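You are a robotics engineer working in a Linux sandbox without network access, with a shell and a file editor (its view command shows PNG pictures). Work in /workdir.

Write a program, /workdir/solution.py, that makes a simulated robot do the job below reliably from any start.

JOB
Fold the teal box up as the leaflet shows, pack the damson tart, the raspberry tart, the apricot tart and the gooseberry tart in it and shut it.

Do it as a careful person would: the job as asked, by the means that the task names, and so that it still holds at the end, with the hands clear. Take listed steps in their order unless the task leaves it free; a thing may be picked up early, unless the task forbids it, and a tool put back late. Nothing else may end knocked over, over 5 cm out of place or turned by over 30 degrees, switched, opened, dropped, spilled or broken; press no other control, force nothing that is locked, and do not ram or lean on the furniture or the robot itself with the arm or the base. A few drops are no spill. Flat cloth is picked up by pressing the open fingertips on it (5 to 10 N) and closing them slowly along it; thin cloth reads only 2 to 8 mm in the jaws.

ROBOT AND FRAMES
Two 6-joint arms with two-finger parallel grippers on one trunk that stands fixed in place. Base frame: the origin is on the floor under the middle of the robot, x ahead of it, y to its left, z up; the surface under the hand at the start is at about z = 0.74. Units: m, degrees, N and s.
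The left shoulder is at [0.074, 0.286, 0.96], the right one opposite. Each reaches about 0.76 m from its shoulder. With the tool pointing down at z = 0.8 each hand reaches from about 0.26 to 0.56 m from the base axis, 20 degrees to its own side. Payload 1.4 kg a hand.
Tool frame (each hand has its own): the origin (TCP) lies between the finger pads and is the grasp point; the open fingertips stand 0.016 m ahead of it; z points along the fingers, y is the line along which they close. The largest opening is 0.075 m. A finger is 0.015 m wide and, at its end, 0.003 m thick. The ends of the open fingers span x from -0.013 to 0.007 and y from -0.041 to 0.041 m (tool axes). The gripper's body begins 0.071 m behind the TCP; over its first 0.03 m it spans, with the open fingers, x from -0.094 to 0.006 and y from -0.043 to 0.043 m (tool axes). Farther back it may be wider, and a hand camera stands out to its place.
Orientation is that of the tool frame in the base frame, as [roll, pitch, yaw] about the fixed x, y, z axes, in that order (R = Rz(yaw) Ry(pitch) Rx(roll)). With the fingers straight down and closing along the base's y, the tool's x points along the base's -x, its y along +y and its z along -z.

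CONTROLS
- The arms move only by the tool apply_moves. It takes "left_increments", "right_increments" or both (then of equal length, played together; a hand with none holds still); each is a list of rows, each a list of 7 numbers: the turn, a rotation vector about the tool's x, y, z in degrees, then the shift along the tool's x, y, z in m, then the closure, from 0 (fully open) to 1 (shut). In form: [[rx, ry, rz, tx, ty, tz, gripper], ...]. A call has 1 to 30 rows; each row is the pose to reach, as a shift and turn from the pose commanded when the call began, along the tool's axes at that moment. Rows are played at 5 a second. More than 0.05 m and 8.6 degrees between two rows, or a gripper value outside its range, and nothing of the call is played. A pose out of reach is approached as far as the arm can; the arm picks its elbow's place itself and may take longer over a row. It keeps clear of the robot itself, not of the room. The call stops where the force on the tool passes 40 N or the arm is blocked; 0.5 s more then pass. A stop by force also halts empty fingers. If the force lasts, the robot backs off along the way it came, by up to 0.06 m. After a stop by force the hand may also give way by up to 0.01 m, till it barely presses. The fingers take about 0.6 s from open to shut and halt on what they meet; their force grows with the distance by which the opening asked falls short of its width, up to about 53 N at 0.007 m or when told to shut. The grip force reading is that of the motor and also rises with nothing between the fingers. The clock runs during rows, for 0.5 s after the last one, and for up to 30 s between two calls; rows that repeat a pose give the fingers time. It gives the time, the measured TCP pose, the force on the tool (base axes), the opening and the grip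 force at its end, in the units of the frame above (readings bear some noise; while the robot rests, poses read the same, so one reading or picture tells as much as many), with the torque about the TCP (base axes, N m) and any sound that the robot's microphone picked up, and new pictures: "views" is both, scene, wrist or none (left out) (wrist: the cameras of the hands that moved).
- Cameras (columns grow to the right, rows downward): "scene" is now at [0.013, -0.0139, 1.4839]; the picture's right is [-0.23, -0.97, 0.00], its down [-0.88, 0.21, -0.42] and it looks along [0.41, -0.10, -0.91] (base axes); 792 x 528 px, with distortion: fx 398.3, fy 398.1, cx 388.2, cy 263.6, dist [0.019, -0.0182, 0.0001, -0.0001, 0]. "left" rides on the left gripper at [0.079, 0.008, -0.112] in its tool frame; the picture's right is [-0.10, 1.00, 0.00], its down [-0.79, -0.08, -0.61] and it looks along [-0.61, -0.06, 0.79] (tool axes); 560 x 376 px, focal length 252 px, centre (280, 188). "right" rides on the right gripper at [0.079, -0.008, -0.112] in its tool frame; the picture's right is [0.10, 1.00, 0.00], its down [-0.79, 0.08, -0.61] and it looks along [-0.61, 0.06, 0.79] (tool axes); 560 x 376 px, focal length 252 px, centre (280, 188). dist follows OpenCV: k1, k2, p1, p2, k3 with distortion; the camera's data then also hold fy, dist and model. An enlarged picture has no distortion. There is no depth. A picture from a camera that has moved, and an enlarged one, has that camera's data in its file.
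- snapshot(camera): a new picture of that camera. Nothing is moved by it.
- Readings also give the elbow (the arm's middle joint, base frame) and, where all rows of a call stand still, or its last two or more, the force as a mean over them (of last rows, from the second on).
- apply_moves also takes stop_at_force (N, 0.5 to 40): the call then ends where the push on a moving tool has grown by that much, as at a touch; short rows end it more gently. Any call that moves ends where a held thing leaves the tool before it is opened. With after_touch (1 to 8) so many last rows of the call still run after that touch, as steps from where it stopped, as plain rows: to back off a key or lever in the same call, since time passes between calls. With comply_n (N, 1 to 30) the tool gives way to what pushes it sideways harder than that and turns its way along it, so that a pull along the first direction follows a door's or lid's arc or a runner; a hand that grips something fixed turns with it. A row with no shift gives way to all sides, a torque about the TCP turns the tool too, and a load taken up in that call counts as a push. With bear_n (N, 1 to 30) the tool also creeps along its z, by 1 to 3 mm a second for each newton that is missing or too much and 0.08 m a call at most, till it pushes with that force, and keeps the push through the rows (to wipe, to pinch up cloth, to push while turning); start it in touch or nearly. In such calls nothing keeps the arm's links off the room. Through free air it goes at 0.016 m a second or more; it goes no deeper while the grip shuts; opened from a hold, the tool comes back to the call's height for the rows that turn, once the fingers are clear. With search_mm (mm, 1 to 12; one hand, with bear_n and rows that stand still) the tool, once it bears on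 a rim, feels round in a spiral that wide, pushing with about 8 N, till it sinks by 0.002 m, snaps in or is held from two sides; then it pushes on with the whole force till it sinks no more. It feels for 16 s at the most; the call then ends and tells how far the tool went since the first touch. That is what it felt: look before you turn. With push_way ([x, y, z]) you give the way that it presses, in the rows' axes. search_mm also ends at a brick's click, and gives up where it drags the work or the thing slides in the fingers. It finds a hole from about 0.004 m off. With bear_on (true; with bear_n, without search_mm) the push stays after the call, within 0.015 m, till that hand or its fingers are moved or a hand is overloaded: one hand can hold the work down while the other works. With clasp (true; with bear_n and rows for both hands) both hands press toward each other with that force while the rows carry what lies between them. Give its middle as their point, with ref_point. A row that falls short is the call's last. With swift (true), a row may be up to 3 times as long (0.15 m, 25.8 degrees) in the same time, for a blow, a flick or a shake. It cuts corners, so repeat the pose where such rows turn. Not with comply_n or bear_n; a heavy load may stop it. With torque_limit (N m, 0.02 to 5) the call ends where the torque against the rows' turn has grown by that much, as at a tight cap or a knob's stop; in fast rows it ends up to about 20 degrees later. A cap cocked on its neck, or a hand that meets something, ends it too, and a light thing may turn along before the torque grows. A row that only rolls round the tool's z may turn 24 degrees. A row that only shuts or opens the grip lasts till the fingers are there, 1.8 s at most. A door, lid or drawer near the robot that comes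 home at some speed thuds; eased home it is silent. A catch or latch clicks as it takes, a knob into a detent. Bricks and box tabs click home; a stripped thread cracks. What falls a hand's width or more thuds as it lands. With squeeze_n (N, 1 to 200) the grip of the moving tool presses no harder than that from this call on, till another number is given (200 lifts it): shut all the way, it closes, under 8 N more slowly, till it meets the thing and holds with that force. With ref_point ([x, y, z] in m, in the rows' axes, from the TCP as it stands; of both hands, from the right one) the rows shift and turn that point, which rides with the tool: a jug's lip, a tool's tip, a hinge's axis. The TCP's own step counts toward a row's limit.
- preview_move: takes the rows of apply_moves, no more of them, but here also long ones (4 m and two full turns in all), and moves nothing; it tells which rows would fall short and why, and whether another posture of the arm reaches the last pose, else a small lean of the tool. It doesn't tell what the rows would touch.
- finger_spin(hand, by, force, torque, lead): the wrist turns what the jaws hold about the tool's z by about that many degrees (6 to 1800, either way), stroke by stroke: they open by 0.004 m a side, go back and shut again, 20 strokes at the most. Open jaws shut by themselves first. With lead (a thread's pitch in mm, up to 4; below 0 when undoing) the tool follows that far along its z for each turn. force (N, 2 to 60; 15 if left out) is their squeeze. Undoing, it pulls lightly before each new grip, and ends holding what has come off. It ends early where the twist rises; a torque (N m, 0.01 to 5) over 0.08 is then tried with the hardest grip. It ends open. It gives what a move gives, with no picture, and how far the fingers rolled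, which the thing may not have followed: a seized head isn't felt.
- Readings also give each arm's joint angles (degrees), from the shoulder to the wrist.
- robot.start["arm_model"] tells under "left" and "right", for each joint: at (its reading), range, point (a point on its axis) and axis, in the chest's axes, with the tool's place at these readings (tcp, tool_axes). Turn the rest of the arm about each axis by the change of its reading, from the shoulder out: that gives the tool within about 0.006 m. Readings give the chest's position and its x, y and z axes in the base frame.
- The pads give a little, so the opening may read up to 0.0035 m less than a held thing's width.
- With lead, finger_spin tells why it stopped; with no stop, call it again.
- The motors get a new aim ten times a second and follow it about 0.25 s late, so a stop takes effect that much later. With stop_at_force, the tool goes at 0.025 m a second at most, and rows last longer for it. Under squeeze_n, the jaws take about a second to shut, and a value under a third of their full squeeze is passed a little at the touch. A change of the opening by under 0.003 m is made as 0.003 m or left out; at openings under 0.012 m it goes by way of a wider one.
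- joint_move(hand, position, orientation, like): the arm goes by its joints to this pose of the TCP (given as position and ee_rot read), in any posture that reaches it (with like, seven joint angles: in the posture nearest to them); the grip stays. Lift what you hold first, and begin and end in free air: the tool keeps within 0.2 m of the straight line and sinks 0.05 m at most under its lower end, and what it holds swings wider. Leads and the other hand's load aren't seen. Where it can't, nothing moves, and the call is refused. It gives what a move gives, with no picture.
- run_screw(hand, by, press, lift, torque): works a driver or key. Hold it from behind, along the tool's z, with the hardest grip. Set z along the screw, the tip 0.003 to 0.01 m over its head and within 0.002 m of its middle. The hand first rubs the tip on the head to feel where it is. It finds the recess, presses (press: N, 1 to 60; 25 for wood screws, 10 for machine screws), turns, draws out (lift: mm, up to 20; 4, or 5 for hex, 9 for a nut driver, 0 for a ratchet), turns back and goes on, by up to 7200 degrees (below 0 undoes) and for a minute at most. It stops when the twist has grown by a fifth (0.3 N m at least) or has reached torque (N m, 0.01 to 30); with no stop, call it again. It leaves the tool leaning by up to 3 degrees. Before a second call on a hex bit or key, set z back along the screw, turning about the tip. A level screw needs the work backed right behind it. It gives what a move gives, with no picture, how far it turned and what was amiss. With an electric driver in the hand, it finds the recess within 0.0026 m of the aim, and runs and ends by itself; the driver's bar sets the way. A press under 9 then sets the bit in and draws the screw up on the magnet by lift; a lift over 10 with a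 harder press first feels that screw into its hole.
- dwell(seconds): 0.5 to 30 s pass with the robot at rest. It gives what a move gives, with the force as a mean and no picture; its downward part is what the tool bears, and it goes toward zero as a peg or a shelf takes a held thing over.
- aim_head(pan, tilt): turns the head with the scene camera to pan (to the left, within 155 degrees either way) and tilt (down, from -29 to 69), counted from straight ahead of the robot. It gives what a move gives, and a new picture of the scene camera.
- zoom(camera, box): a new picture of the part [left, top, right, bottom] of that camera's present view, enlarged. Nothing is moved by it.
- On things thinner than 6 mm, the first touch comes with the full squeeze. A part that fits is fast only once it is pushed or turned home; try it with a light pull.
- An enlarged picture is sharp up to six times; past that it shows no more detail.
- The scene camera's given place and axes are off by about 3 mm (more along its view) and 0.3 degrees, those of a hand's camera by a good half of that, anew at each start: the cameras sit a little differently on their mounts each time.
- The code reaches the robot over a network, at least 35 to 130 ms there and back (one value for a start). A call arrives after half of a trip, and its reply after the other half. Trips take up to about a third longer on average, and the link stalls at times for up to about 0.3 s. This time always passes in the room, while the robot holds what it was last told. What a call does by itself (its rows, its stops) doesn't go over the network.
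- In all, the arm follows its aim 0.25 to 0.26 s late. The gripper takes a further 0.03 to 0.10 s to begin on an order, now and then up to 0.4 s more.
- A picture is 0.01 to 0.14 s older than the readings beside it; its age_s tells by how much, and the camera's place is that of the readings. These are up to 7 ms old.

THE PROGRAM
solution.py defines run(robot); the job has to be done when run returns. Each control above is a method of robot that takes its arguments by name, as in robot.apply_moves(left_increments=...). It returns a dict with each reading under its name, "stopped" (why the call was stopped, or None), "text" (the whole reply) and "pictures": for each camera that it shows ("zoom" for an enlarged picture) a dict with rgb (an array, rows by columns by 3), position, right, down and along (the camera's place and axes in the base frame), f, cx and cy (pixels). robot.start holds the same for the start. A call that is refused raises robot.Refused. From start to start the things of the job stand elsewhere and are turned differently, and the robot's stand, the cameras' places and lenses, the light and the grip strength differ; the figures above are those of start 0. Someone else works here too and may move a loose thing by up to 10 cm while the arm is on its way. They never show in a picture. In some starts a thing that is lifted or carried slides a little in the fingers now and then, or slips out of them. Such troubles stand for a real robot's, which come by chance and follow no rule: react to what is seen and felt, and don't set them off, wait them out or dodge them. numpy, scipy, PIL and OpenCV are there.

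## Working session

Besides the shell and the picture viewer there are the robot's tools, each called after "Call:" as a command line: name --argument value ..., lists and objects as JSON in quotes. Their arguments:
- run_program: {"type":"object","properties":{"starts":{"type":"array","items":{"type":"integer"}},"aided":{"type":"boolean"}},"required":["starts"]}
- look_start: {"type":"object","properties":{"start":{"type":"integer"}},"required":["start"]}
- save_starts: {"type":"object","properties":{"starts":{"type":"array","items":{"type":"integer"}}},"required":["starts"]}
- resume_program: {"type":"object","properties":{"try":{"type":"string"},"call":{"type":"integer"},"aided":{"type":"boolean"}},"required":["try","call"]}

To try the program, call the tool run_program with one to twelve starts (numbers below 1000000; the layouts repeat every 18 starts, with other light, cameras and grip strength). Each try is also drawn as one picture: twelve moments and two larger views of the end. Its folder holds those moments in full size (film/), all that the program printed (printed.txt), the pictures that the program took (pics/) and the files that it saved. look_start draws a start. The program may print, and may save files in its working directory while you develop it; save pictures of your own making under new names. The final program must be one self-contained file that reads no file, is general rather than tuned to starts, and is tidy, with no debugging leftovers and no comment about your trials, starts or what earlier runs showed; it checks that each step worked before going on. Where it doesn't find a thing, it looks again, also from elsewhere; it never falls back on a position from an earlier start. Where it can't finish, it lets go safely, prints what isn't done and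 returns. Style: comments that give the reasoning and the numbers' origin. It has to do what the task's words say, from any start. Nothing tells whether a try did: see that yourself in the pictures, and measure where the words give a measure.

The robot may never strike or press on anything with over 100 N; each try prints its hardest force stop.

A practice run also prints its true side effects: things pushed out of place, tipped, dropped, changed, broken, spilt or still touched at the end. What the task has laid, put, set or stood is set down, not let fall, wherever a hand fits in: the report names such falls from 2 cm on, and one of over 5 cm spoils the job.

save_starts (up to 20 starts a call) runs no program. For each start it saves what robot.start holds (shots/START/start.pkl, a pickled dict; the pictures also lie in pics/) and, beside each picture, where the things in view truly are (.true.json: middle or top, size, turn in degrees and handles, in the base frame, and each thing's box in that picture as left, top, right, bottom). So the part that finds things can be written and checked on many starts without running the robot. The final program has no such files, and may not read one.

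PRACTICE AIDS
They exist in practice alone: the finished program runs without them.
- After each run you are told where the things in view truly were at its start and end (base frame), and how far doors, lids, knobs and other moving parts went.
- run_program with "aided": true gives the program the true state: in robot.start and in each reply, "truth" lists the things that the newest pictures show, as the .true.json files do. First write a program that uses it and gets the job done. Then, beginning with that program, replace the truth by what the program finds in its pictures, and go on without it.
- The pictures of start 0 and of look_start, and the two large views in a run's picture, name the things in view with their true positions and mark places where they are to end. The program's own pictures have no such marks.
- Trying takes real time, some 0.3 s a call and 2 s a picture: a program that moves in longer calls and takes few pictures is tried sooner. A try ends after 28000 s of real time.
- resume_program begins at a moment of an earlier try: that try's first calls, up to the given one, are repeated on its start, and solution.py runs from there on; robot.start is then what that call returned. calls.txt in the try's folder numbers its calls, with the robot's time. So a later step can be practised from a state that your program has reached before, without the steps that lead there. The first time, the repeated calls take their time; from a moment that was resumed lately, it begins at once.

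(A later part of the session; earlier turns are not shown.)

```bash
cd /workdir && cat core.py
```

```text
import cv2
import numpy as np
from scipy.optimize import least_squares
from scipy.spatial.distance import cdist
from scipy.spatial.transform import Rotation

# Lengths are in mm, angles in degrees and forces in N, except at the robot's interface.
EX, EY, EZ = np.eye(3)


class Failed(Exception):
    """A step that could not be brought off."""


def vec(*v):
    return np.array(v, float)


def unit(v):
    return np.asarray(v, float) / np.linalg.norm(v)


def cross(a, b):
    return vec(a[1] * b[2] - a[2] * b[1], a[2] * b[0] - a[0] * b[2], a[0] * b[1] - a[1] * b[0])


def sin(a):
    return np.sin(a * (np.pi / 180))


def cos(a):
    return np.cos(a * (np.pi / 180))


def atan2(y, x):
    return np.degrees(np.arctan2(y, x))


def wrap(a):
    return (a + 180) % 360 - 180


def turn(rotvec):
    return Rotation.from_rotvec(np.radians(rotvec)).as_matrix()


def rotvec(R):
    return np.degrees(Rotation.from_matrix(R).as_rotvec())


def axes(z, x):
    """The orientation whose z is as given and whose x is as near to the given one as can be."""
    z = unit(z)
    x = unit(np.asarray(x, float) - z * np.dot(x, z))
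    return np.stack([x, cross(z, x), z], 1)


class Frame:
    """A place and an orientation."""

    def __init__(self, p=(0, 0, 0), R=np.eye(3)):
        self.p, self.R = np.array(p, float), R

    def __call__(self, points):
        return np.asarray(points, float) @ self.R.T + self.p

    def __mul__(self, other):
        return Frame(self(other.p), self.R @ other.R)

    def __add__(self, shift):
        return Frame(self.p + shift, self.R)

    def local(self, points):
        return (np.asarray(points, float) - self.p) @ self.R

    def inverse(self):
        return Frame(-self.p @ self.R, self.R.T)

    def toward(self, other, t):
        return Frame(self.p + t * (other.p - self.p), self.R @ turn(t * rotvec(self.R.T @ other.R)))

    @property
    def yaw(self):
        return atan2(self.R[1, 0], self.R[0, 0])


def level(x, y, z, yaw):
    return Frame((x, y, z), turn(yaw * EZ))


def placed(point, R, tool_point):
    """The tool's pose that has orientation R and one of its points at a given place."""
    return Frame(np.asarray(point, float) - R @ np.asarray(tool_point, float), R)


# ---------------------------------------------------------------- arms

# Link lengths and joint ranges follow from robot.start["arm_model"]. The joints are base yaw,
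# shoulder, elbow, wrist pitch, wrist yaw and roll.
UPPER_ARM, FOREARM, ELBOW_BEND, WRIST_LINK = 264.0, 252.3, 13.76, 74.0
WRIST_TO_TCP = vec(44.0, 0, 166.3)
JOINT_LOW, JOINT_HIGH = vec(-148, -88, 2, -88, 2, -118), vec(173, 118, 175, 88, 178, 118)
# N mm a radian, from how far each joint gives under a known push, the links' own flex included.
JOINT_STIFFNESS = vec(160, 250, 250, 21.5, 11.7, 10.8) * 1000
FULL_OPENING = 75.0
TIP = vec(0, 0, 16)


def fingertip(side, opening):
    """The middle of one finger's end, on the pad's side, in tool axes."""
    return TIP + EY * side * opening / 2


def forward(side, q):
    """The tool's pose at joint angles q, with a point on each joint's axis and that axis."""
    out = vec(cos(-side * q[0]), sin(-side * q[0]), 0)
    across = cross(EZ, out)

    def rising(angle):
        return cos(angle) * out + sin(angle) * EZ

    foot = vec(60, 300 * side, 960)
    shoulder = foot + 20 * out
    elbow = shoulder + UPPER_ARM * rising(90 - q[1])
    pitch = elbow + FOREARM * rising(90 - q[1] - q[2] + ELBOW_BEND)
    link = rising(90 - q[1] - q[2] - q[3])
    wrist = pitch + WRIST_LINK * link
    z = link * cos(q[4] - 90) + across * side * sin(q[4] - 90)
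    x = rising(-q[1] - q[2] - q[3])
    x = x * cos(q[5]) - side * cross(z, x) * sin(q[5])
    R = np.stack([x, cross(z, x), z], 1)
    return (Frame(wrist + R @ WRIST_TO_TCP, R), np.array([foot, shoulder, elbow, pitch, wrist, wrist]),
            np.array([-side * EZ, across, across, across, side * cross(link, across), -side * z]))


def inverse(side, tool):
    """The joint angles for a pose (elbow up), or None where the arm is too short or too long."""
    wrist = tool.p - tool.R @ WRIST_TO_TCP - vec(60, 300 * side, 960)
    yaw = atan2(wrist[1], wrist[0])
    out, across = vec(cos(yaw), sin(yaw), 0), vec(-sin(yaw), cos(yaw), 0)
    x, z = tool.R[:, 0], tool.R[:, 2]
    dip = atan2(-z[2], z @ out)
    r, h = wrist @ out - WRIST_LINK * cos(dip) - 20, wrist[2] + WRIST_LINK * sin(dip)
    span = np.hypot(r, h)
    if not 50 < span < UPPER_ARM + FOREARM - 2:
        return None
    upper = atan2(h, r) + np.degrees(np.arccos((UPPER_ARM ** 2 + span ** 2 - FOREARM ** 2) / (2 * UPPER_ARM * span)))
    fore = atan2(h - UPPER_ARM * sin(upper), r - UPPER_ARM * cos(upper))
    under = -sin(dip) * out - cos(dip) * EZ
    return vec(-side * yaw, 90 - upper, upper - fore + ELBOW_BEND, dip + fore - ELBOW_BEND,
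               90 + side * np.degrees(np.arcsin(np.clip(z @ across, -1, 1))),
               -side * atan2(cross(under, x) @ z, under @ x))


def hand_gap(points, opening):
    """How far points, in tool axes, are from the hand; below zero within it."""
    x, y, z = points[:, 0], np.abs(points[:, 1]), points[:, 2]
    thick = np.interp(z, (-50, -12, 16), (23, 6.8, 2.2))
    flare = np.interp(z, (-54, -42, -26, 16), (-97, -60, -42, -5.5))
    finger = np.max([z - 16, -58 - z, x - 6, 0.73 * (flare - x), opening / 2 - y, y - opening / 2 - thick], 0)
    body = np.max([z + 56, -210 - z, x - 8, -97 - x, y - 45], 0)
    camera = np.max([z + 103, -140 - z, x - 104, -x, y - 22], 0)
    return np.minimum(np.minimum(finger, body), camera)


def hand_outline(opening):
    """The hand's corners in tool axes, apart from the fingers' ends."""
    fingers = [(x, s * (opening / 2 + thick), z) for s in (1, -1)
               for x, z, thick in ((6, -12, 7), (-30, -12, 7), (6, -50, 23), (-60, -42, 20))]
    body = [(x, s * 45, z) for s in (1, -1) for x, z in ((8, -58), (-97, -54), (8, -200), (-97, -200))]
    camera = [(104, s * 22, z) for s in (1, -1) for z in (-103, -137)]
    return np.array(fingers + body + camera, float)


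def hand_skin():
    grid = np.mgrid[-95:104:16.5, -42:43:14, -205:17:17].reshape(3, -1).T
    gap = hand_gap(grid, 0)
    return grid[(gap < 2) & (gap > -14)]


HAND_SKIN, FOREARM_RADIUS = hand_skin(), 40.0


def forearm(side, q):
    """Points along the middle of the forearm and the wrist."""
    joints = forward(side, q)[1]
    return np.vstack([np.linspace(joints[2], joints[3], 7), joints[4]])


class Way:
    """A point of a path: the tool's true pose, the opening, and the force that a point of the tool exerts."""

    def __init__(self, tool, opening=None, force=(0, 0, 0), at=TIP, box=None):
        self.tool, self.opening, self.box = tool, opening, box
        self.force, self.at = np.array(force, float), np.array(at, float)

    def toward(self, other, t):
        return Way(self.tool.toward(other.tool, t), self.opening + t * (other.opening - self.opening),
                   self.force + t * (other.force - self.force), self.at + t * (other.at - self.at))


def thinned(ways):
    """A path without the points that all but repeat the one before."""
    kept = ways[-1:]
    for way in ways[-2::-1]:
        change = way.tool.inverse() * kept[0].tool
        if np.linalg.norm(change.p) > 8 or np.linalg.norm(rotvec(change.R)) > 2:
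            kept.insert(0, way)
    return kept


class Arm:
    """One arm: what its readings truly mean, and what it has been told last."""

    def __init__(self, name, reply):
        self.name, self.side = name, 1 if name == "left" else -1
        self.error = np.zeros(12)  # offsets of the six joints, of the arm's foot and of the tool
        self.take(reply)
        self.settle()

    def take(self, reply):
        turned = Rotation.from_euler("xyz", reply[self.name + "_ee_rot"], degrees=True).as_matrix()
        self.read = Frame(vec(*reply[self.name + "_position"]) * 1000, turned)
        self.q = np.delete(vec(*reply[self.name + "_joint angles"]), 2)
        fine = inverse(self.side, self.read)  # the pose is given more finely than the angles
        if fine is not None and np.abs(fine - self.q).max() < 3:
            self.q = fine
        self.skin, self.forearm = self.tool(HAND_SKIN), forearm(self.side, self.q + self.error[:6])
        self.opening = reply[self.name + "_opening"] * 1000
        self.grip = reply[self.name + "_gripper_force"]
        self.force = vec(*reply[self.name + "_force"])

    def settle(self):
        """Go on from where the arm stands, as the robot does after a stop."""
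        self.told = self.read
        self.way = Way(self.tool, self.way.opening if hasattr(self, "way") else self.opening)

    def true(self, q, error=None):
        error = self.error if error is None else error
        tool = forward(self.side, q + error[:6])[0]
        return tool + (error[6:9] + tool.R @ error[9:])

    @property
    def tool(self):
        return self.true(self.q)

    def joints(self, way):
        """The angles to command. The joints are springs, so a force is got by aiming beyond the pose."""
        q = inverse(self.side, way.tool + -(self.error[6:9] + way.tool.R @ self.error[9:]))
        if q is None:
            return None
        if way.force.any():
            tool, points, directions = forward(self.side, q)
            torque = (directions * np.cross(tool(way.at) - points, way.force)).sum(1)
            q = q + np.degrees(torque / JOINT_STIFFNESS)
        return q - self.error[:6]

    def margin(self, way):
        """The room, in degrees, to a joint's stop or to the straight elbow."""
        q = self.joints(way)
        return -90.0 if q is None else min((q - JOINT_LOW).min(), (JOINT_HIGH - q).min(), (q[2] - ELBOW_BEND - 12) / 2)

    def rows(self, ways, step):
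        """The path cut into rows of at most step mm; a repeated way is a row that stands still."""
        rows, last = [], self.way
        for way in ways:
            way = Way(way.tool, last.opening if way.opening is None else way.opening, way.force, way.at)
            ends = [self.joints(last), self.joints(way)]
            if ends[0] is None or ends[1] is None:
                raise Failed("a pose is out of the %s arm's reach" % self.name)
            a, b = (forward(self.side, q)[0] for q in ends)
            # Three mm count as a degree; the robot takes 8.6 degrees a row at the most.
            count = max(np.linalg.norm(b.p - a.p) / step, np.linalg.norm(rotvec(a.R.T @ b.R)) / min(7, step / 3), 1)
            count = int(np.ceil(count - 1e-6))
            rows += [last.toward(way, (i + 1) / count) for i in range(count)]
            last = way
        return rows


class Rig:
    """The robot, moved along paths of true poses."""

    def __init__(self, robot):
        self.robot, self.reply = robot, robot.start
        self.left, self.right = Arm("left", robot.start), Arm("right", robot.start)
        self.clicks, self.table = 0, 740.0

    def take(self, reply):
        self.reply = reply
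        self.left.take(reply)
        self.right.take(reply)
        self.clicks += reply["text"].lower().count("click")

    def move(self, arm, ways, step=25, **options):
        """Play a path at step mm a row (a fifth of a second). Tells why it stopped, if it did."""
        rows = arm.rows(ways, step)
        for first in range(0, len(rows), 30):
            increments = []
            for way in rows[first:first + 30]:
                q = arm.joints(way)
                if q is None:
                    raise Failed("a pose is out of the %s arm's reach" % arm.name)
                told = forward(arm.side, q)[0]
                change = arm.told.inverse() * told
                closure = np.clip(1 - way.opening / FULL_OPENING, 0, 1)
                increments.append([float(v) for v in (*rotvec(change.R), *change.p / 1000, closure)])
            self.take(self.robot.apply_moves(**{arm.name + "_increments": increments}, views="none", **options))
            arm.told, arm.way = told, way
            if self.reply["stopped"]:
                arm.settle()
                return self.reply["stopped"]
        return None

    def sync(self, arm):
        """Rows count from the pose that the robot was told last; only a move by the joints names it outright."""
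        told = forward(arm.side, arm.joints(arm.way))[0]
        angles = Rotation.from_matrix(told.R).as_euler("xyz", degrees=True)
        self.take(self.robot.joint_move(hand=arm.name, position=(told.p / 1000).tolist(), orientation=angles.tolist(),
                                        like=np.insert(arm.q, 2, 0).tolist()))
        arm.told = told

    def wait(self, seconds):
        self.take(self.robot.dwell(seconds=seconds))

    def jaws(self, arm, opening, rows=3, **options):
        way = Way(arm.way.tool, opening, arm.way.force, arm.way.at)
        return self.move(arm, [way] * rows, **options)

    def clearance(self, arm, tool, opening, points):
        """The room between an arm at a pose and the table, the other arm and some points."""
        other = self.right if arm is self.left else self.left
        mine = forearm(arm.side, arm.joints(Way(tool)) + arm.error[:6])
        room = tool(hand_outline(opening))[:, 2].min() - self.table
        for things, radius in ((points, 0), (other.skin, 12), (other.forearm, FOREARM_RADIUS)):
            if len(things):
                room = min(room, hand_gap(tool.local(things), opening).min() - radius,
                           cdist(mine, things).min() - radius - FOREARM_RADIUS)
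        return room

    def travel(self, arm, tool, opening, points):
        """Up, across by the joints and down to a pose, just so high that the table and the points are missed."""
        def raised(pose, height):
            """Straight up as far as the wrist allows, and the rest with the shoulder."""
            for rise in np.arange(height, -1, -10):
                if rise < 10 or arm.margin(Way(pose + rise * EZ)) > 2:
                    q = arm.joints(Way(pose + rise * EZ))
                    return [arm.joints(Way(pose)), q, q - vec(0, (height - rise) / 5, 0, 0, 0, 0)]

        def line(a, b):
            count = int(np.abs((b - a) * vec(1.5, 1.5, 1.5, 1, 1, 1)).max() / 4) + 1
            return [arm.true(a + t * (b - a)) for t in np.arange(1, count + 1) / count]

        def room(poses, openings):
            return min(self.clearance(arm, pose, wide, points) for pose in poses for wide in openings)

        start, before = arm.way.tool, arm.way.opening
        if arm.joints(Way(start)) is None or arm.joints(Way(tool)) is None:
            raise Failed("a pose is out of the %s arm's reach" % arm.name)
        paths = []
        for height in (40, 70, 100, 140, 180, 230, 280, 340):
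            up, down = (raised(pose, max(self.table + height - pose(TIP)[2], 0)) for pose in (start, tool))
            rising, across = line(*up[:2]) + line(*up[1:]), line(up[2], down[2])
            sinking = line(down[2], down[1]) + line(down[1], down[0])
            # The ends may be as close to things as they have to be; between them the hand keeps 20 mm off.
            spare = min(room(rising, [before]) - min(room([start], [before]) - 2, 8),
                        room(sinking, [opening]) - min(room([tool], [opening]) - 2, 8),
                        room(across, [FULL_OPENING]) - 20, min(pose(TIP)[2] for pose in across) - self.table - 35)
            paths.append((spare, [Way(pose, before) for pose in rising] + [Way(pose, opening) for pose in across + sinking]))
            if spare >= 0:
                break
        spare, ways = max(paths, key=lambda path: path[0])
        if spare < -12:
            raise Failed("the %s arm finds no free way" % arm.name)
        if self.move(arm, thinned(ways), step=40):
            raise Failed("the %s arm met something on its way" % arm.name)
```

```bash
cd /workdir && cat model.py && cat dev.py && cat exp.py && cat tools/build.sh tools/last.sh
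```

```text
# ---------------------------------------------------------------- the box

# The blank's outline, measured in enlarged pictures. Its frame lies on the table under the middle of
# the base: x to the right side, y to the lid. The card is 3 mm thick and folds about its middle.
CARD = 3.0
SIDE_CREASE, SIDE_EDGE = 81.5, 129.7
EAR_CREASE, END_CREASE = 83.2, 86.6
TOP_CREASE, INNER_CREASE, INNER_EDGE = 134.8, 141.4, 186.8
LID_CREASE, FLAP_CREASE, FLAP_EDGE = 135.0, 298.0, 337.0
WING_CREASE, WING_EDGE = 76.8, 117.0
WALL = SIDE_EDGE - SIDE_CREASE
KEPT = 0.58  # a crease that is held for some seconds keeps this share of the farthest that it was bent


def both_halves(half):
    return half + [(-x, y) for x, y in half[::-1]]


def make_panels():
    """name: (the panel that it hangs on, a point of the crease, its axis, the outline anticlockwise)"""
    panels = {"base": (None, None, None, both_halves([(SIDE_CREASE, -END_CREASE), (SIDE_CREASE, END_CREASE)]))}
    panels["front"] = ("base", (0, -END_CREASE), (-1, 0),
                       both_halves([(83, -TOP_CREASE), (83, -92), (SIDE_CREASE, -END_CREASE)]))
    panels["top"] = ("front", (0, -TOP_CREASE), (-1, 0), both_halves([(79, -INNER_CREASE), (79, -TOP_CREASE)]))
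    panels["inner"] = ("top", (0, -INNER_CREASE), (-1, 0), both_halves(
        [(26.5, -INNER_EDGE), (28.5, -189.8), (61, -189.8), (63, -INNER_EDGE), (76, -INNER_EDGE), (79, -INNER_CREASE)]))
    panels["back"] = ("base", (0, END_CREASE), (1, 0), both_halves([(SIDE_CREASE, END_CREASE), (SIDE_CREASE, LID_CREASE)]))
    panels["lid"] = ("back", (0, LID_CREASE), (1, 0), both_halves([(77.7, LID_CREASE), (77.7, FLAP_CREASE)]))
    panels["flap"] = ("lid", (0, FLAP_CREASE), (1, 0), both_halves([(72.5, FLAP_CREASE), (61, FLAP_EDGE)]))
    for tag, s in (("R", 1), ("L", -1)):
        def sided(outline):
            return [(s * x, y) for x, y in outline[::s]]

        panels["side" + tag] = ("base", (s * SIDE_CREASE, 0), (0, -s), sided(
            [(SIDE_CREASE, -EAR_CREASE), (SIDE_EDGE, -EAR_CREASE), (SIDE_EDGE, EAR_CREASE), (SIDE_CREASE, EAR_CREASE)]))
        panels["fear" + tag] = ("side" + tag, (0, -EAR_CREASE), (-1, 0), sided(
            [(84.2, -142.3), (117.8, -142.3), (127.7, -122.5), (127.7, -EAR_CREASE), (84.2, -EAR_CREASE)]))
        panels["bear" + tag] = ("side" + tag, (0, EAR_CREASE), (1, 0), sided(
            [(84.5, EAR_CREASE), (127.7, EAR_CREASE), (127.7, 118.5), (117.8, 138.2), (84.5, 138.2)]))
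        panels["wing" + tag] = ("lid", (s * WING_CREASE, 0), (0, -s), sided(
            [(WING_CREASE, 141.3), (85, 142.5), (93, 146.5), (102, 155.5), (110, 168.5), (WING_EDGE, 185),
             (WING_EDGE, 275), (WING_CREASE, 290)]))
    return panels


PANELS = make_panels()


def panel_frames(angles):
    """For each panel, the way from the flat blank (z = 0 in the card's middle) to the box's frame."""
    frames = {}
    for name, (parent, point, axis, _) in PANELS.items():
        if parent is None:
            frames[name] = Frame((0, 0, CARD / 2))
        else:
            R, crease = turn(vec(*axis, 0) * angles.get(name, 0.0)), vec(*point, 0)
            frames[name] = frames[parent] * Frame(crease - R @ crease, R)
    return frames


def crease_frame(name, along=0.0):
    """A frame on a panel's crease, in the flat blank's axes: x away from the panel, y the crease's axis."""
    _, point, axis, _ = PANELS[name]
    y = vec(*axis, 0)
    return Frame(vec(*point, 0) + along * np.abs(y), np.stack([np.cross(y, EZ), y, EZ], 1))


def reach_of(name):
    """How far a panel's outer edge is from its crease."""
    return -crease_frame(name).local([(x, y, 0) for x, y in PANELS[name][3]])[:, 0].min()


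def spread(outline, spacing=7.0):
    """Points along a panel's outline and all over it."""
    corners = np.array(outline, float)
    edges = [a + t * (b - a) for a, b in zip(corners, np.roll(corners, -1, 0))
             for t in np.arange(0, 1, spacing / 1.5 / np.linalg.norm(b - a))]
    low, high = corners.min(0), corners.max(0)
    inside = [(x, y) for x in np.arange(low[0] + 5, high[0], 2 * spacing) for y in np.arange(low[1] + 5, high[1], 2 * spacing)
              if cv2.pointPolygonTest(corners.astype(np.float32), (x, y), False) > 0]
    return np.array([(x, y, 0) for x, y in edges + inside])


SPREAD = {name: spread(panel[3]) for name, panel in PANELS.items()}


def hangs_on(name, other):
    return name is not None and (name == other or hangs_on(PANELS[name][0], other))


def card_points(angles, without=()):
    """Points all over the box in its own frame, without some panels."""
    return np.vstack([frame(SPREAD[name]) for name, frame in panel_frames(angles).items() if name not in without])


def rocked(box, angle):
    """The box's pose when the tray is tipped up about the back wall's crease."""
    crease = Frame((0, END_CREASE, CARD / 2))
    return box * crease * Frame(R=turn(-angle * EX)) * crease.inverse()


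# ---------------------------------------------------------------- practice only
np.set_printoptions(precision=1, suppress=True, linewidth=200)
ERR = {'left': np.array([0.6,0.3,-0.21,2.55,1.52,0.86,10.39,1.54,-4.08,0.3,0.3,-6.4]),
       'right': np.array([1.54,-0.03,-0.29,-2.75,5.31,2.06,-11.3,1.69,-3.01,1.5,0.6,-3.8])}
NAMES = {'left side':'sideL','right side':'sideR','left front ear':'fearL','right front ear':'fearR','left back ear':'bearL','right back ear':'bearR',
         'front wall':'front','wall top':'top','inner wall':'inner','back wall':'back','lid':'lid','lid flap':'flap','left lid wing':'wingL','right lid wing':'wingR'}
def truth(job):
    """box pose and angles from the aid"""
    T = {t['name'][9:]: t for t in job.rig.reply.get('truth', []) if t['name'].startswith('teal box')}
    for k, n in NAMES.items():
        if k in T: job.angles[n] = T[k]['now']
    tilt = T.get('', {}).get('tilt', 0) if T.get('', {}).get('centre', [0,0,0])[2] > 0.75 and job.angles['back'] > 10 else 0
    F = panel_frames(job.angles); A, B = [], []; F = {k: rocked(Frame(), tilt) * f for k, f in F.items()}
    for k, n in list(NAMES.items()) + [('', 'base')]:
        if k in T and n in MID: A.append(F[n](MID[n])[:2]); B.append(np.array(T[k]['centre'][:2]) * 1000)
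    if len(A) < 3: return
    A, B = np.array(A), np.array(B); a, b = A - A.mean(0), B - B.mean(0)
    yaw = atan2((a[:,0]*b[:,1]-a[:,1]*b[:,0]).sum(), (a*b).sum()); c = B.mean(0) - turn(yaw*EZ)[:2,:2] @ A.mean(0)
    job.box = level(*c, 740, yaw); job.tilt = T.get('', {}).get('tilt', 0)
MID = {'base':(0,0,0),'sideL':(-105.6,0,0),'sideR':(105.6,0,0),'fearL':(-106,-112.7,0),'fearR':(106,-112.7,0),'bearL':(-106,110.7,0),'bearR':(106,110.7,0),
       'front':(0,-110.7,0),'top':(0,-138.1,0),'back':(0,110.8,0),'lid':(0,216.5,0),'flap':(0,317.5,0)}
def state(job, say=''):
    old = job.box, job.angles; job.angles = dict(SHOWN) if SHOWN else dict(job.angles); truth(job)
    s = '%s t%.0f box %.1f %.1f y%.1f t%.0f | ' % (say, job.rig.reply['clock'], *job.box.p[:2], job.box.yaw, job.tilt) + ' '.join('%s=%.1f' % kv for kv in job.angles.items() if (say == 'END' and abs(kv[1]) > 1.5 or abs(kv[1] - SHOWN.get(kv[0], kv[1])) > 0.9))
    SHOWN.update({k: v for k, v in job.angles.items() if say == 'END' or abs(v - SHOWN.get(k, 999)) > 0.9}); box = job.box; job.box, job.angles = old
    return s, box
SHOWN = {}
def trace(job):
    move = job.rig.move
    def traced(arm, ways, *a, **k):
        stop = move(arm, ways, *a, **k)
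        if VERBOSE[0]:
            import sys
            f = sys._getframe(1); f = f.f_back if f.f_code.co_name in ('jaws', 'travel') else f
            s, box = state(job, '%s:%s' % (f.f_code.co_name, arm.name[0]))
            w = arm.way; at = box.local(arm.tool(w.at)); e = at - box.local(w.tool(w.at))
            print(s, '| at', at, 'e', e, 'F', (arm.force @ box.R).round(), 'o%.1f g%.0f' % (arm.opening, arm.grip), (stop or '')[:60], 'CLICK' if 'click' in job.rig.reply['text'].lower() else '')
        return stop
    job.rig.move = traced
VERBOSE = [1]; SYNC = True
def setup(robot):
    job = Job(robot); job.box = level(435, 58.3, 740, 5.62); job.tilt = 0
    for arm in (job.rig.left, job.rig.right): arm.error = ERR[arm.name]; arm.settle(); arm.way.opening = 0 if arm.grip > 8 else arm.opening; SYNC and job.rig.sync(arm)
    job.look = lambda *a, **k: truth(job)
    truth(job); trace(job); explain(job); return job
def snap(job, P, w=300, cam='scene'):
    c = job.rig.robot.snapshot(camera=cam)['pictures'][cam] if cam != 'scene' or 'cam' not in SHOWN_CAM else SHOWN_CAM['cam']
    if cam != 'scene': return
    SHOWN_CAM['cam'] = c; d = job.box(P) / 1000 - c['position']; u = c['cx'] + c['f'] * (d @ c['right']) / (d @ c['along']); v = c['cy'] + c['f'] * (d @ c['down']) / (d @ c['along'])
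    u = np.clip(u, w/2, 792-w/2); v = np.clip(v, w/3, 528-w/3)
    job.rig.robot.zoom(camera='scene', box=[int(u-w/2), int(v-w/3), int(u+w/2), int(v+w/3)])
SHOWN_CAM = {}
def run(robot):
    import traceback
    job = setup(robot)
    try: main(job)
    except Exception: print(traceback.format_exc()[-900:])
    print(state(job, 'END')[0]); print('\n' * 1500)
def explain(job):
    choose = job.choose
    def wrapped(arm, plans, without=(), angles=None):
        try: return choose(arm, plans, without, angles)
        except Failed:
            fr = panel_frames(angles or job.angles); out = []
            for cost, ways in sorted(plans, key=lambda p: -min(map(arm.margin, p[1])))[:5]:
                worst = (99,)
                for i, w in enumerate(ways):
                    m = arm.margin(w); worst = min(worst, (m, i, 'joint %s' % (None if m < -89 else arm.joints(w).round())))
                    if m < -89: continue
                    worst = min(worst, (job.rig.clearance(arm, w.tool, w.opening, []), i, 'table/arm'))
                    for n in fr:
                        if n not in without:
                            c = job.rig.clearance(arm, w.tool, w.opening, (w.box or job.box)(fr[n](SPREAD[n])))
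                            if c < worst[0] - .01: worst = (c, i, n)
                out.append((worst, cost))
            for worst, cost in sorted(out, reverse=True)[:3]: print('#  room %.1f at way %d: %s' % worst, 'cost %.1f' % cost)
            raise
    job.choose = wrapped
def main(job):
    job.box=level(348,202,740,12); job.angles.update(sideL=89,sideR=88.5,fearL=90,fearR=90,front=89.5,top=86,inner=93,bearR=85,bearL=88,wingL=17,wingR=86,back=32,lid=-3); job.look(); rig=job.rig
    VERBOSE[0]=0; am=rig.robot.apply_moves; n=[0]
    class R:
        def __getattr__(s,k): return getattr(robot,k)
        def apply_moves(s,**k):
            p=robot.preview_move(left_increments=k['left_increments'])
            r=robot.apply_moves(**k)
            if len(k['left_increments'])>12: print('PRE',{a:b for a,b in p.items() if a!='pictures'} if not n[0] else p['text'][:500]); n[0]+=1; print('GOT',r['text'].split('clock')[0][:400],r['left_joint angles'])
            return r
    robot=rig.robot; rig.robot=R()
    job.bend(job.left,'flap',job.from_edge('flap',[(0,0),(1,-40),(1,40)]),148)
cat core.py model.py steps.py dev.py exp.py > solution.py && python3 tools/dry.py $1
d=$(ls -d runs/*/ | tail -1); grep -v '^$' $d/printed.txt; python3 tools/mont.py $(basename $d) ${1:-zoom,left,right} ${2:-4} ${3:-400} $4 $5
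```

```bash
cd /workdir && cat steps.py
```

```text
# ---------------------------------------------------------------- folding

def hold(point, heading, flip, pitch=0.0):
    """A grip on the faces of the card, in the flat blank's axes: where the fingers end and which way they point.

    With pitch the hand leans toward its camera's side, in the card's plane.
    """
    z = vec(cos(heading), sin(heading), 0)
    return placed((*point, 0), axes(z, flip * np.cross(EZ, z)) @ turn(-pitch * EY), TIP)


FRONT_PANELS = ('front', 'top', 'inner', 'fearL', 'fearR')


class Job:
    PINCH_PRESS = 28.0    # at a friction of 0.6 the inner finger then bears the squeeze
    PINCH_SQUEEZE = 14.0
    GRIP = 30.0

    def __init__(self, robot):
        self.rig = Rig(robot)
        self.left, self.right = self.rig.left, self.rig.right
        self.box, self.angles = None, {name: 0.0 for name in PANELS if name != "base"}

    def panel(self, name, box=None, **angles):
        """From the flat blank's axes to the robot's, for one panel; the box and its angles may be supposed others."""
        return (box or self.box) * panel_frames({**self.angles, **angles})[name]

    def choose(self, arm, plans, without=(), angles=None):
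        """Of plans (cost, ways) the one that best keeps off the joints' stops and all but some panels.

        A way at which the box has been moved says so in its attribute box.
        """
        points, best = card_points(angles or self.angles, without), (-np.inf, -np.inf, None)
        for cost, ways in sorted(plans, key=lambda plan: plan[0]):
            room = min(8, *map(arm.margin, ways))
            for way in ways:
                if room < 0 or room - cost <= best[0]:
                    break
                room = min(room, self.rig.clearance(arm, way.tool, way.opening, (way.box or self.box)(points)))
            if room >= 0 and room - cost > best[0]:
                best = room - cost, room, ways
        if best[2] is None:
            raise Failed("the %s hand finds no way to the box" % arm.name)
        print('#plan cost %.1f room %.1f' % (best[1] - best[0], best[1]))
        return best[2]

    def go(self, arm, way):
        self.rig.travel(arm, way.tool, way.opening, self.box(card_points(self.angles)))

    def park(self, arm):
        """Out to the side, where the head sees past the arm."""
        self.go(arm, Way(arm.true(vec(-72, 10, 80, 75, 90, 0)), arm.way.opening))

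    def pinch(self, arm, name, places, end=43.0):
        """Raise a panel that lies on the table, far enough for a finger to get under it.

        One finger presses on the card inside the crease, the other squeezes the panel's edge, and the hand
        rolls about the first. The forces stay within the hand, so neither the light blank nor the soft arm
        has to take them. The edge creeps off the fingertip within seconds, so it is one quick stroke.
        """
        inset, first = 13.0, -3.0  # rolled back at first, so that the outer finger reaches the table
        length = reach_of(name)

        def chord(angle):
            """From the inner fingertip to the lower corner of the edge: how far out and how far up."""
            return (inset + length * cos(angle) + CARD / 2 * sin(angle),
                    length * sin(angle) - CARD / 2 * (1 + cos(angle)))

        out, up = chord(self.angles[name])
        on_pad = max(up * cos(first) - out * sin(first), 0)
        stroke = []
        for out, up in map(chord, np.linspace(self.angles[name], end, 9)):
            width = np.sqrt(out ** 2 + up ** 2 - on_pad ** 2)
            stroke.append((atan2(up, out) - atan2(on_pad, width), width))
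        (_, width), (last, narrow) = stroke[0], stroke[-1]
        wide = min(width + 12, FULL_OPENING)

        def plan(along, finger):
            crease = self.panel(PANELS[name][0]) * crease_frame(name, along)

            def way(roll, width, opening, press=0.0, lift=0.0):
                at = fingertip(finger, width)
                R = turn(roll * EY) @ axes(-EZ, finger * EY)
                return Way(crease * placed((inset, 0, CARD / 2 + lift), R, at), opening, -press * EZ, at)

            return [way(first, wide, wide, lift=12), way(first, wide, wide, lift=-1),
                    way(first, wide, wide, self.PINCH_PRESS), way(first, width, width - 2, self.PINCH_PRESS),
                    *[way(roll, w, 0, self.PINCH_PRESS) for roll, w in stroke[1:]],
                    way(last, narrow + 14, narrow + 14, 8), way(last, narrow + 14, narrow + 14, lift=-1),
                    way(last / 2, narrow + 14, narrow + 14, lift=45)]

        ways = self.choose(arm, [(cost, plan(along, finger)) for cost, along in places for finger in (1, -1)],
                           [other for other in PANELS if hangs_on(other, name) or other == PANELS[name][0]])
        rig = self.rig
        self.go(arm, ways[0])
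        rig.move(arm, ways[1:3], step=5, squeeze_n=self.PINCH_SQUEEZE)
        rig.move(arm, [ways[3]] * 2, step=8)
        rig.jaws(arm, 0, rows=1)
        rig.move(arm, ways[4:-3] + [ways[-4]])
        arm.way.opening = narrow
        rig.move(arm, [ways[-3]] * 2, step=10)
        rig.move(arm, ways[-2:], step=15)
        self.angles[name] = 18.0

    def bend(self, arm, name, grips, end, goal=None, press=5.0):
        """Take a panel by its faces and turn it about its crease, while the table keeps the rest from turning.

        A grip is (cost, hold, angle): the panel comes to that angle as the fingers close. With a goal the
        box is drawn there on the way. A lid that stands up is laid on the table meanwhile, by rocking the box.
        """
        start, goal = self.angles[name], goal or self.box
        rest = max(start, KEPT * end)
        rock = self.angles["back"] + self.angles["lid"] if name == "flap" else 0

        def plan(grip, angle):
            def way(angle, box, press=0.0, opening=0.0):
                return Way(self.panel(name, box, **{name: angle}) * grip, opening, -press * EZ, box=box)

            # The panel lies aslant between the open fingers, its edge on the outer pad.
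            slant, aligned = angle - start, way(angle, self.box).tool
            crease = crease_frame(name)
            edge = crease((-reach_of(name), crease.local(grip(TIP))[1], 0))
            depth = min(np.linalg.norm(edge - grip(TIP)), 30)
            opening = depth * abs(np.tan(np.radians(slant))) + 24
            inward = self.panel(name, **{name: angle}).R @ EZ
            shift = self.panel(name)(edge) - self.panel(name, **{name: angle})(edge) + inward * (opening / 2 - 12)
            around, upright, off = aligned + shift, max(angle, min(end, 80)), way(rest, goal, opening=40.0)
            return ([Way(around + -(depth + 15) * around.R[:, 2], opening), Way(around, opening), Way(around, opening - 16),
                     way(angle, self.box, press / 2 * (not rock)), way(upright, self.box, press / 2 * (not rock))]
                    + [way(upright, rocked(self.box.toward(goal, t), t * rock), t * press / 3) for t in (0.25, 0.5, 0.75, 1)]
                    + [way(a, rocked(goal, rock), press) for a in np.linspace(upright, end, 7)[1:]]
                    + [way(a, rocked(goal, rock)) for a in np.linspace(end, rest, 5)[1:]]
                    + [way(rest, rocked(goal, t * rock)) for t in (0.67, 0.33, 0) if rock]
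                    + [off, Way(off.tool + -(depth + 15) * off.tool.R[:, 2], 40.0, box=goal)])

        ways = self.choose(arm, [(cost, plan(grip, angle)) for cost, grip, angle in grips],
                           [other for other in PANELS if hangs_on(other, name)])
        rig = self.rig
        self.go(arm, ways[0])
        rig.move(arm, ways[1:3], step=10, squeeze_n=self.GRIP)
        rig.jaws(arm, 0, rows=1)
        rig.move(arm, ways[3:15], step=18)
        rig.wait(7)
        rig.move(arm, ways[15:-2])
        rig.jaws(arm, 40, rows=2)
        rig.move(arm, ways[-1:])
        self.box, self.angles[name] = goal, rest

    def from_edge(self, name, places):
        """Grips that reach in over a panel's outer edge, with the hand leaning as far out as the panel needs."""
        start, length, grips = self.angles[name], reach_of(name), []
        aloft = PANELS[name][0] == "lid"
        for angle in sorted({max(start, a) for a in ((0, 10, 20) if name == 'flap' else (25, 40, 55, 62, 70, 80) if aloft else (55, 62, 70, 80))}):
            if angle - start > 56:  # with a friction of 0.6 the fingers would squeeze the panel out
                continue
            depth = 20 if aloft else min(25, (length * sin(start) - 3) / sin(angle))
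            for cost, along in places:
                crease = crease_frame(name, along)
                for flip in (1, -1):
                    for pitch in (-35, -20, 0, 20, 35) if aloft else (0, 25):
                        grips.append((cost + (angle - start) / 12 + abs(pitch) / 12,
                                      hold(crease((depth - length, 0, 0))[:2], crease.yaw, flip, pitch), angle))
        return grips

    def raise_panel(self, name, places, end, enough, goal=None):
        for _ in range(5):
            self.look()
            angle = self.angles[name]
            if angle > enough:
                return
            if angle < 13 and PANELS[name][0] == "base":
                self.pinch(self.left, name, places)
            else:
                self.bend(self.left, name, self.from_edge(name, places), end, goal)
        raise Failed("a panel does not stay up")

    def fold_ear(self, name, press=5.0):
        across, along = (1 if name[-1] == "R" else -1), (1 if name[0] == "b" else -1)
        for _ in range(3):
            self.look()
            if self.angles[name] > 76:
                return
            grips = []
            for flip in (1, -1):
                # The fingers widen to one side; they have to stay clear of the side wall.
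                outward = hold((0, 0), 90 + 90 * across, flip).R[1, 0] * along < 0
                point = (across * (SIDE_EDGE - 24), along * (EAR_CREASE + (28 if outward else 42)))
                grips.append((0 if outward else 1, hold(point, 90 + 90 * across, flip), self.angles[name]))
            self.bend(self.left, name, grips, 150, press=press)
        raise Failed("an ear does not stay in")

    def fold_front(self):
        """Lift the front wall against the ears and roll the inner wall over them, with the left hand holding the box."""
        rig, left, right, box = self.rig, self.left, self.right, self.box
        pivot = Frame((0, FLAP_EDGE, 0))
        tilted = box * pivot * Frame(R=turn(-6.5 * EX)) * pivot.inverse()

        def holding(flip):
            grip = hold((25 - SIDE_EDGE, 60), 0, flip)
            grip = hold((25 - SIDE_EDGE, 60), 0, flip, 35 if grip.R[1, 0] > 0 else -20)
            at = self.panel("sideL") * grip
            return [Way(at + 45 * EZ, 30), Way(at, 30), Way(self.panel("sideL", sideL=90) * grip, 0, -5 * EZ),
                    Way(self.panel("sideL", tilted, sideL=90) * grip, 0)]

        def rolling(pitch):
            def way(y, z, lean, opening, push=0.0, press=0.0):
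                R = turn(lean * EX) @ axes(-EZ, -EX) @ turn(-pitch * EY)
                at = fingertip(1, opening)
                return Way(box * placed((0, y, z), R, at), opening, box.R @ vec(0, push, -press), at)

            return [way(*point) for point in (
                (-215, 40, 40, 0), (-205, 16, 40, 0), (-164, 16, 40, 0),
                (-164, 50, 40, 0, 0, -1), (-148, 70, 40, 0, 1, -1), (-120, 76, 40, 0, 2), (-90, 80, 35, 45, 3),
                (-70, 79, 35, 45, 4, 2), (-55, 69, 35, 45, 4, 4), (-46, 50, 17, 45, 3, 5), (-44, 33, 0, 45, 2, 5),
                (-50, 19, 0, 38, 1, 3), (-60, 8, 0, 28, 0, 1), (-74, 8, 0, 14))]

        holds = self.choose(left, [(0, holding(flip)) for flip in (1, -1)], ['sideL'])
        rolls = self.choose(right, [(pitch / 10, rolling(pitch)) for pitch in (0, 15, 25, 35)], list(PANELS)[:-1])
        self.go(left, holds[0])
        rig.move(left, holds[1:2], step=10, squeeze_n=self.GRIP)
        rig.jaws(left, 0, rows=1)
        rig.move(left, holds[2:], step=8)
        self.go(right, rolls[0])
        rig.move(right, rolls[1:3], step=10, squeeze_n=self.GRIP)
        rig.move(left, holds[2:3], step=8)
        for way in rolls[3:]:
            rig.move(right, [way], step=10)
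        rig.jaws(right, 0, rows=3)
        print(rig.reply['text'][-300:]) if rig.clicks else 0
        rig.jaws(right, 40, rows=3)
        rig.move(right, [Way(right.way.tool + 60 * EZ)])
        snap(self, (0, -90, 30), 200)

    def take_front(self, arm, path):
        """Grip the double wall from above, so that the box can be brought along a path of (pose, press).

        Gives the ways of that path.
        """
        def plan(along, flip, pitch):
            grip = placed((along, 3.3 - END_CREASE, 17), axes(-EZ, flip * EX) @ turn(-pitch * EY), TIP)
            around = self.box * grip
            return ([Way(around + 45 * self.box.R[:, 2], 36), Way(around, 36)]
                    + [Way(box * grip, 0, -press * EZ, box=box) for box, press in path])

        ways = self.choose(arm, [(abs(along) / 20 + abs(pitch) / 12, plan(along, flip, pitch)) for along in (-30, 0, 30)
                                 for flip in (1, -1) for pitch in (-30, -15, 0, 15, 30, 45)], FRONT_PANELS)
        self.go(arm, ways[0])
        self.rig.move(arm, ways[1:2], step=12, squeeze_n=self.GRIP + 10)
        self.rig.jaws(arm, 0, rows=1)
        return ways[2:]

    def let_go(self, arm):
        self.rig.move(arm, [Way(arm.way.tool, 0)])
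        self.rig.jaws(arm, 36, rows=2)
        self.rig.move(arm, [Way(arm.way.tool + 45 * self.box.R[:, 2])])

    def press_top(self, force):
        """The right fingertips bear on the double wall, with the hand leaning out of the left one's way."""
        def plan(along, lean, pitch):
            R = turn(lean * EX) @ axes(-EZ, -EX) @ turn(-pitch * EY)
            corner = vec(5 * np.sign(pitch), 0, 16)
            return [Way(self.box * placed((along, 4 - END_CREASE, z), R, corner), 0, -press * EZ, corner)
                    for z, press in ((72, 0), (54, 0), (51, force))]

        ways = self.choose(self.right, [((25 - lean) / 5 + pitch / 12, plan(0, lean, pitch))
                                        for lean in (15, 25) for pitch in (0, 15, 30)], FRONT_PANELS)
        self.go(self.right, ways[0])
        self.rig.move(self.right, ways[1:] + ways[-1:], step=8, squeeze_n=15)

    def lift(self, arm, height=45):
        self.rig.move(arm, [Way(arm.way.tool + 5 * EZ), Way(arm.way.tool + height * EZ)])

    def raise_back(self, goal):
        """Stand the tray on the back wall and set it down again: the table does the bending, and the lid comes up."""
        top = 82
        up, down = np.linspace(0, top, 13), np.linspace(top, 0, 13)[1:]
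        ways = self.take_front(self.left, [(self.box.toward(goal, t), 0) for t in (0, 0.5, 1)]
                               + [(rocked(goal, a), 1 + 7 * a / top) for a in up]
                               + [(rocked(goal, a), max(a - 35, 0) / 6) for a in down])
        self.rig.move(self.left, ways[:16])
        self.rig.wait(7)
        self.rig.move(self.left, ways[16:])
        self.box, self.angles["back"] = goal, 33.0
        self.let_go(self.left)

    def shift_box(self, goal):
        self.rig.move(self.left, self.take_front(self.left, [(self.box.toward(goal, t), 0) for t in np.linspace(0, 1, 5)]))
        self.box = goal
        self.let_go(self.left)
```

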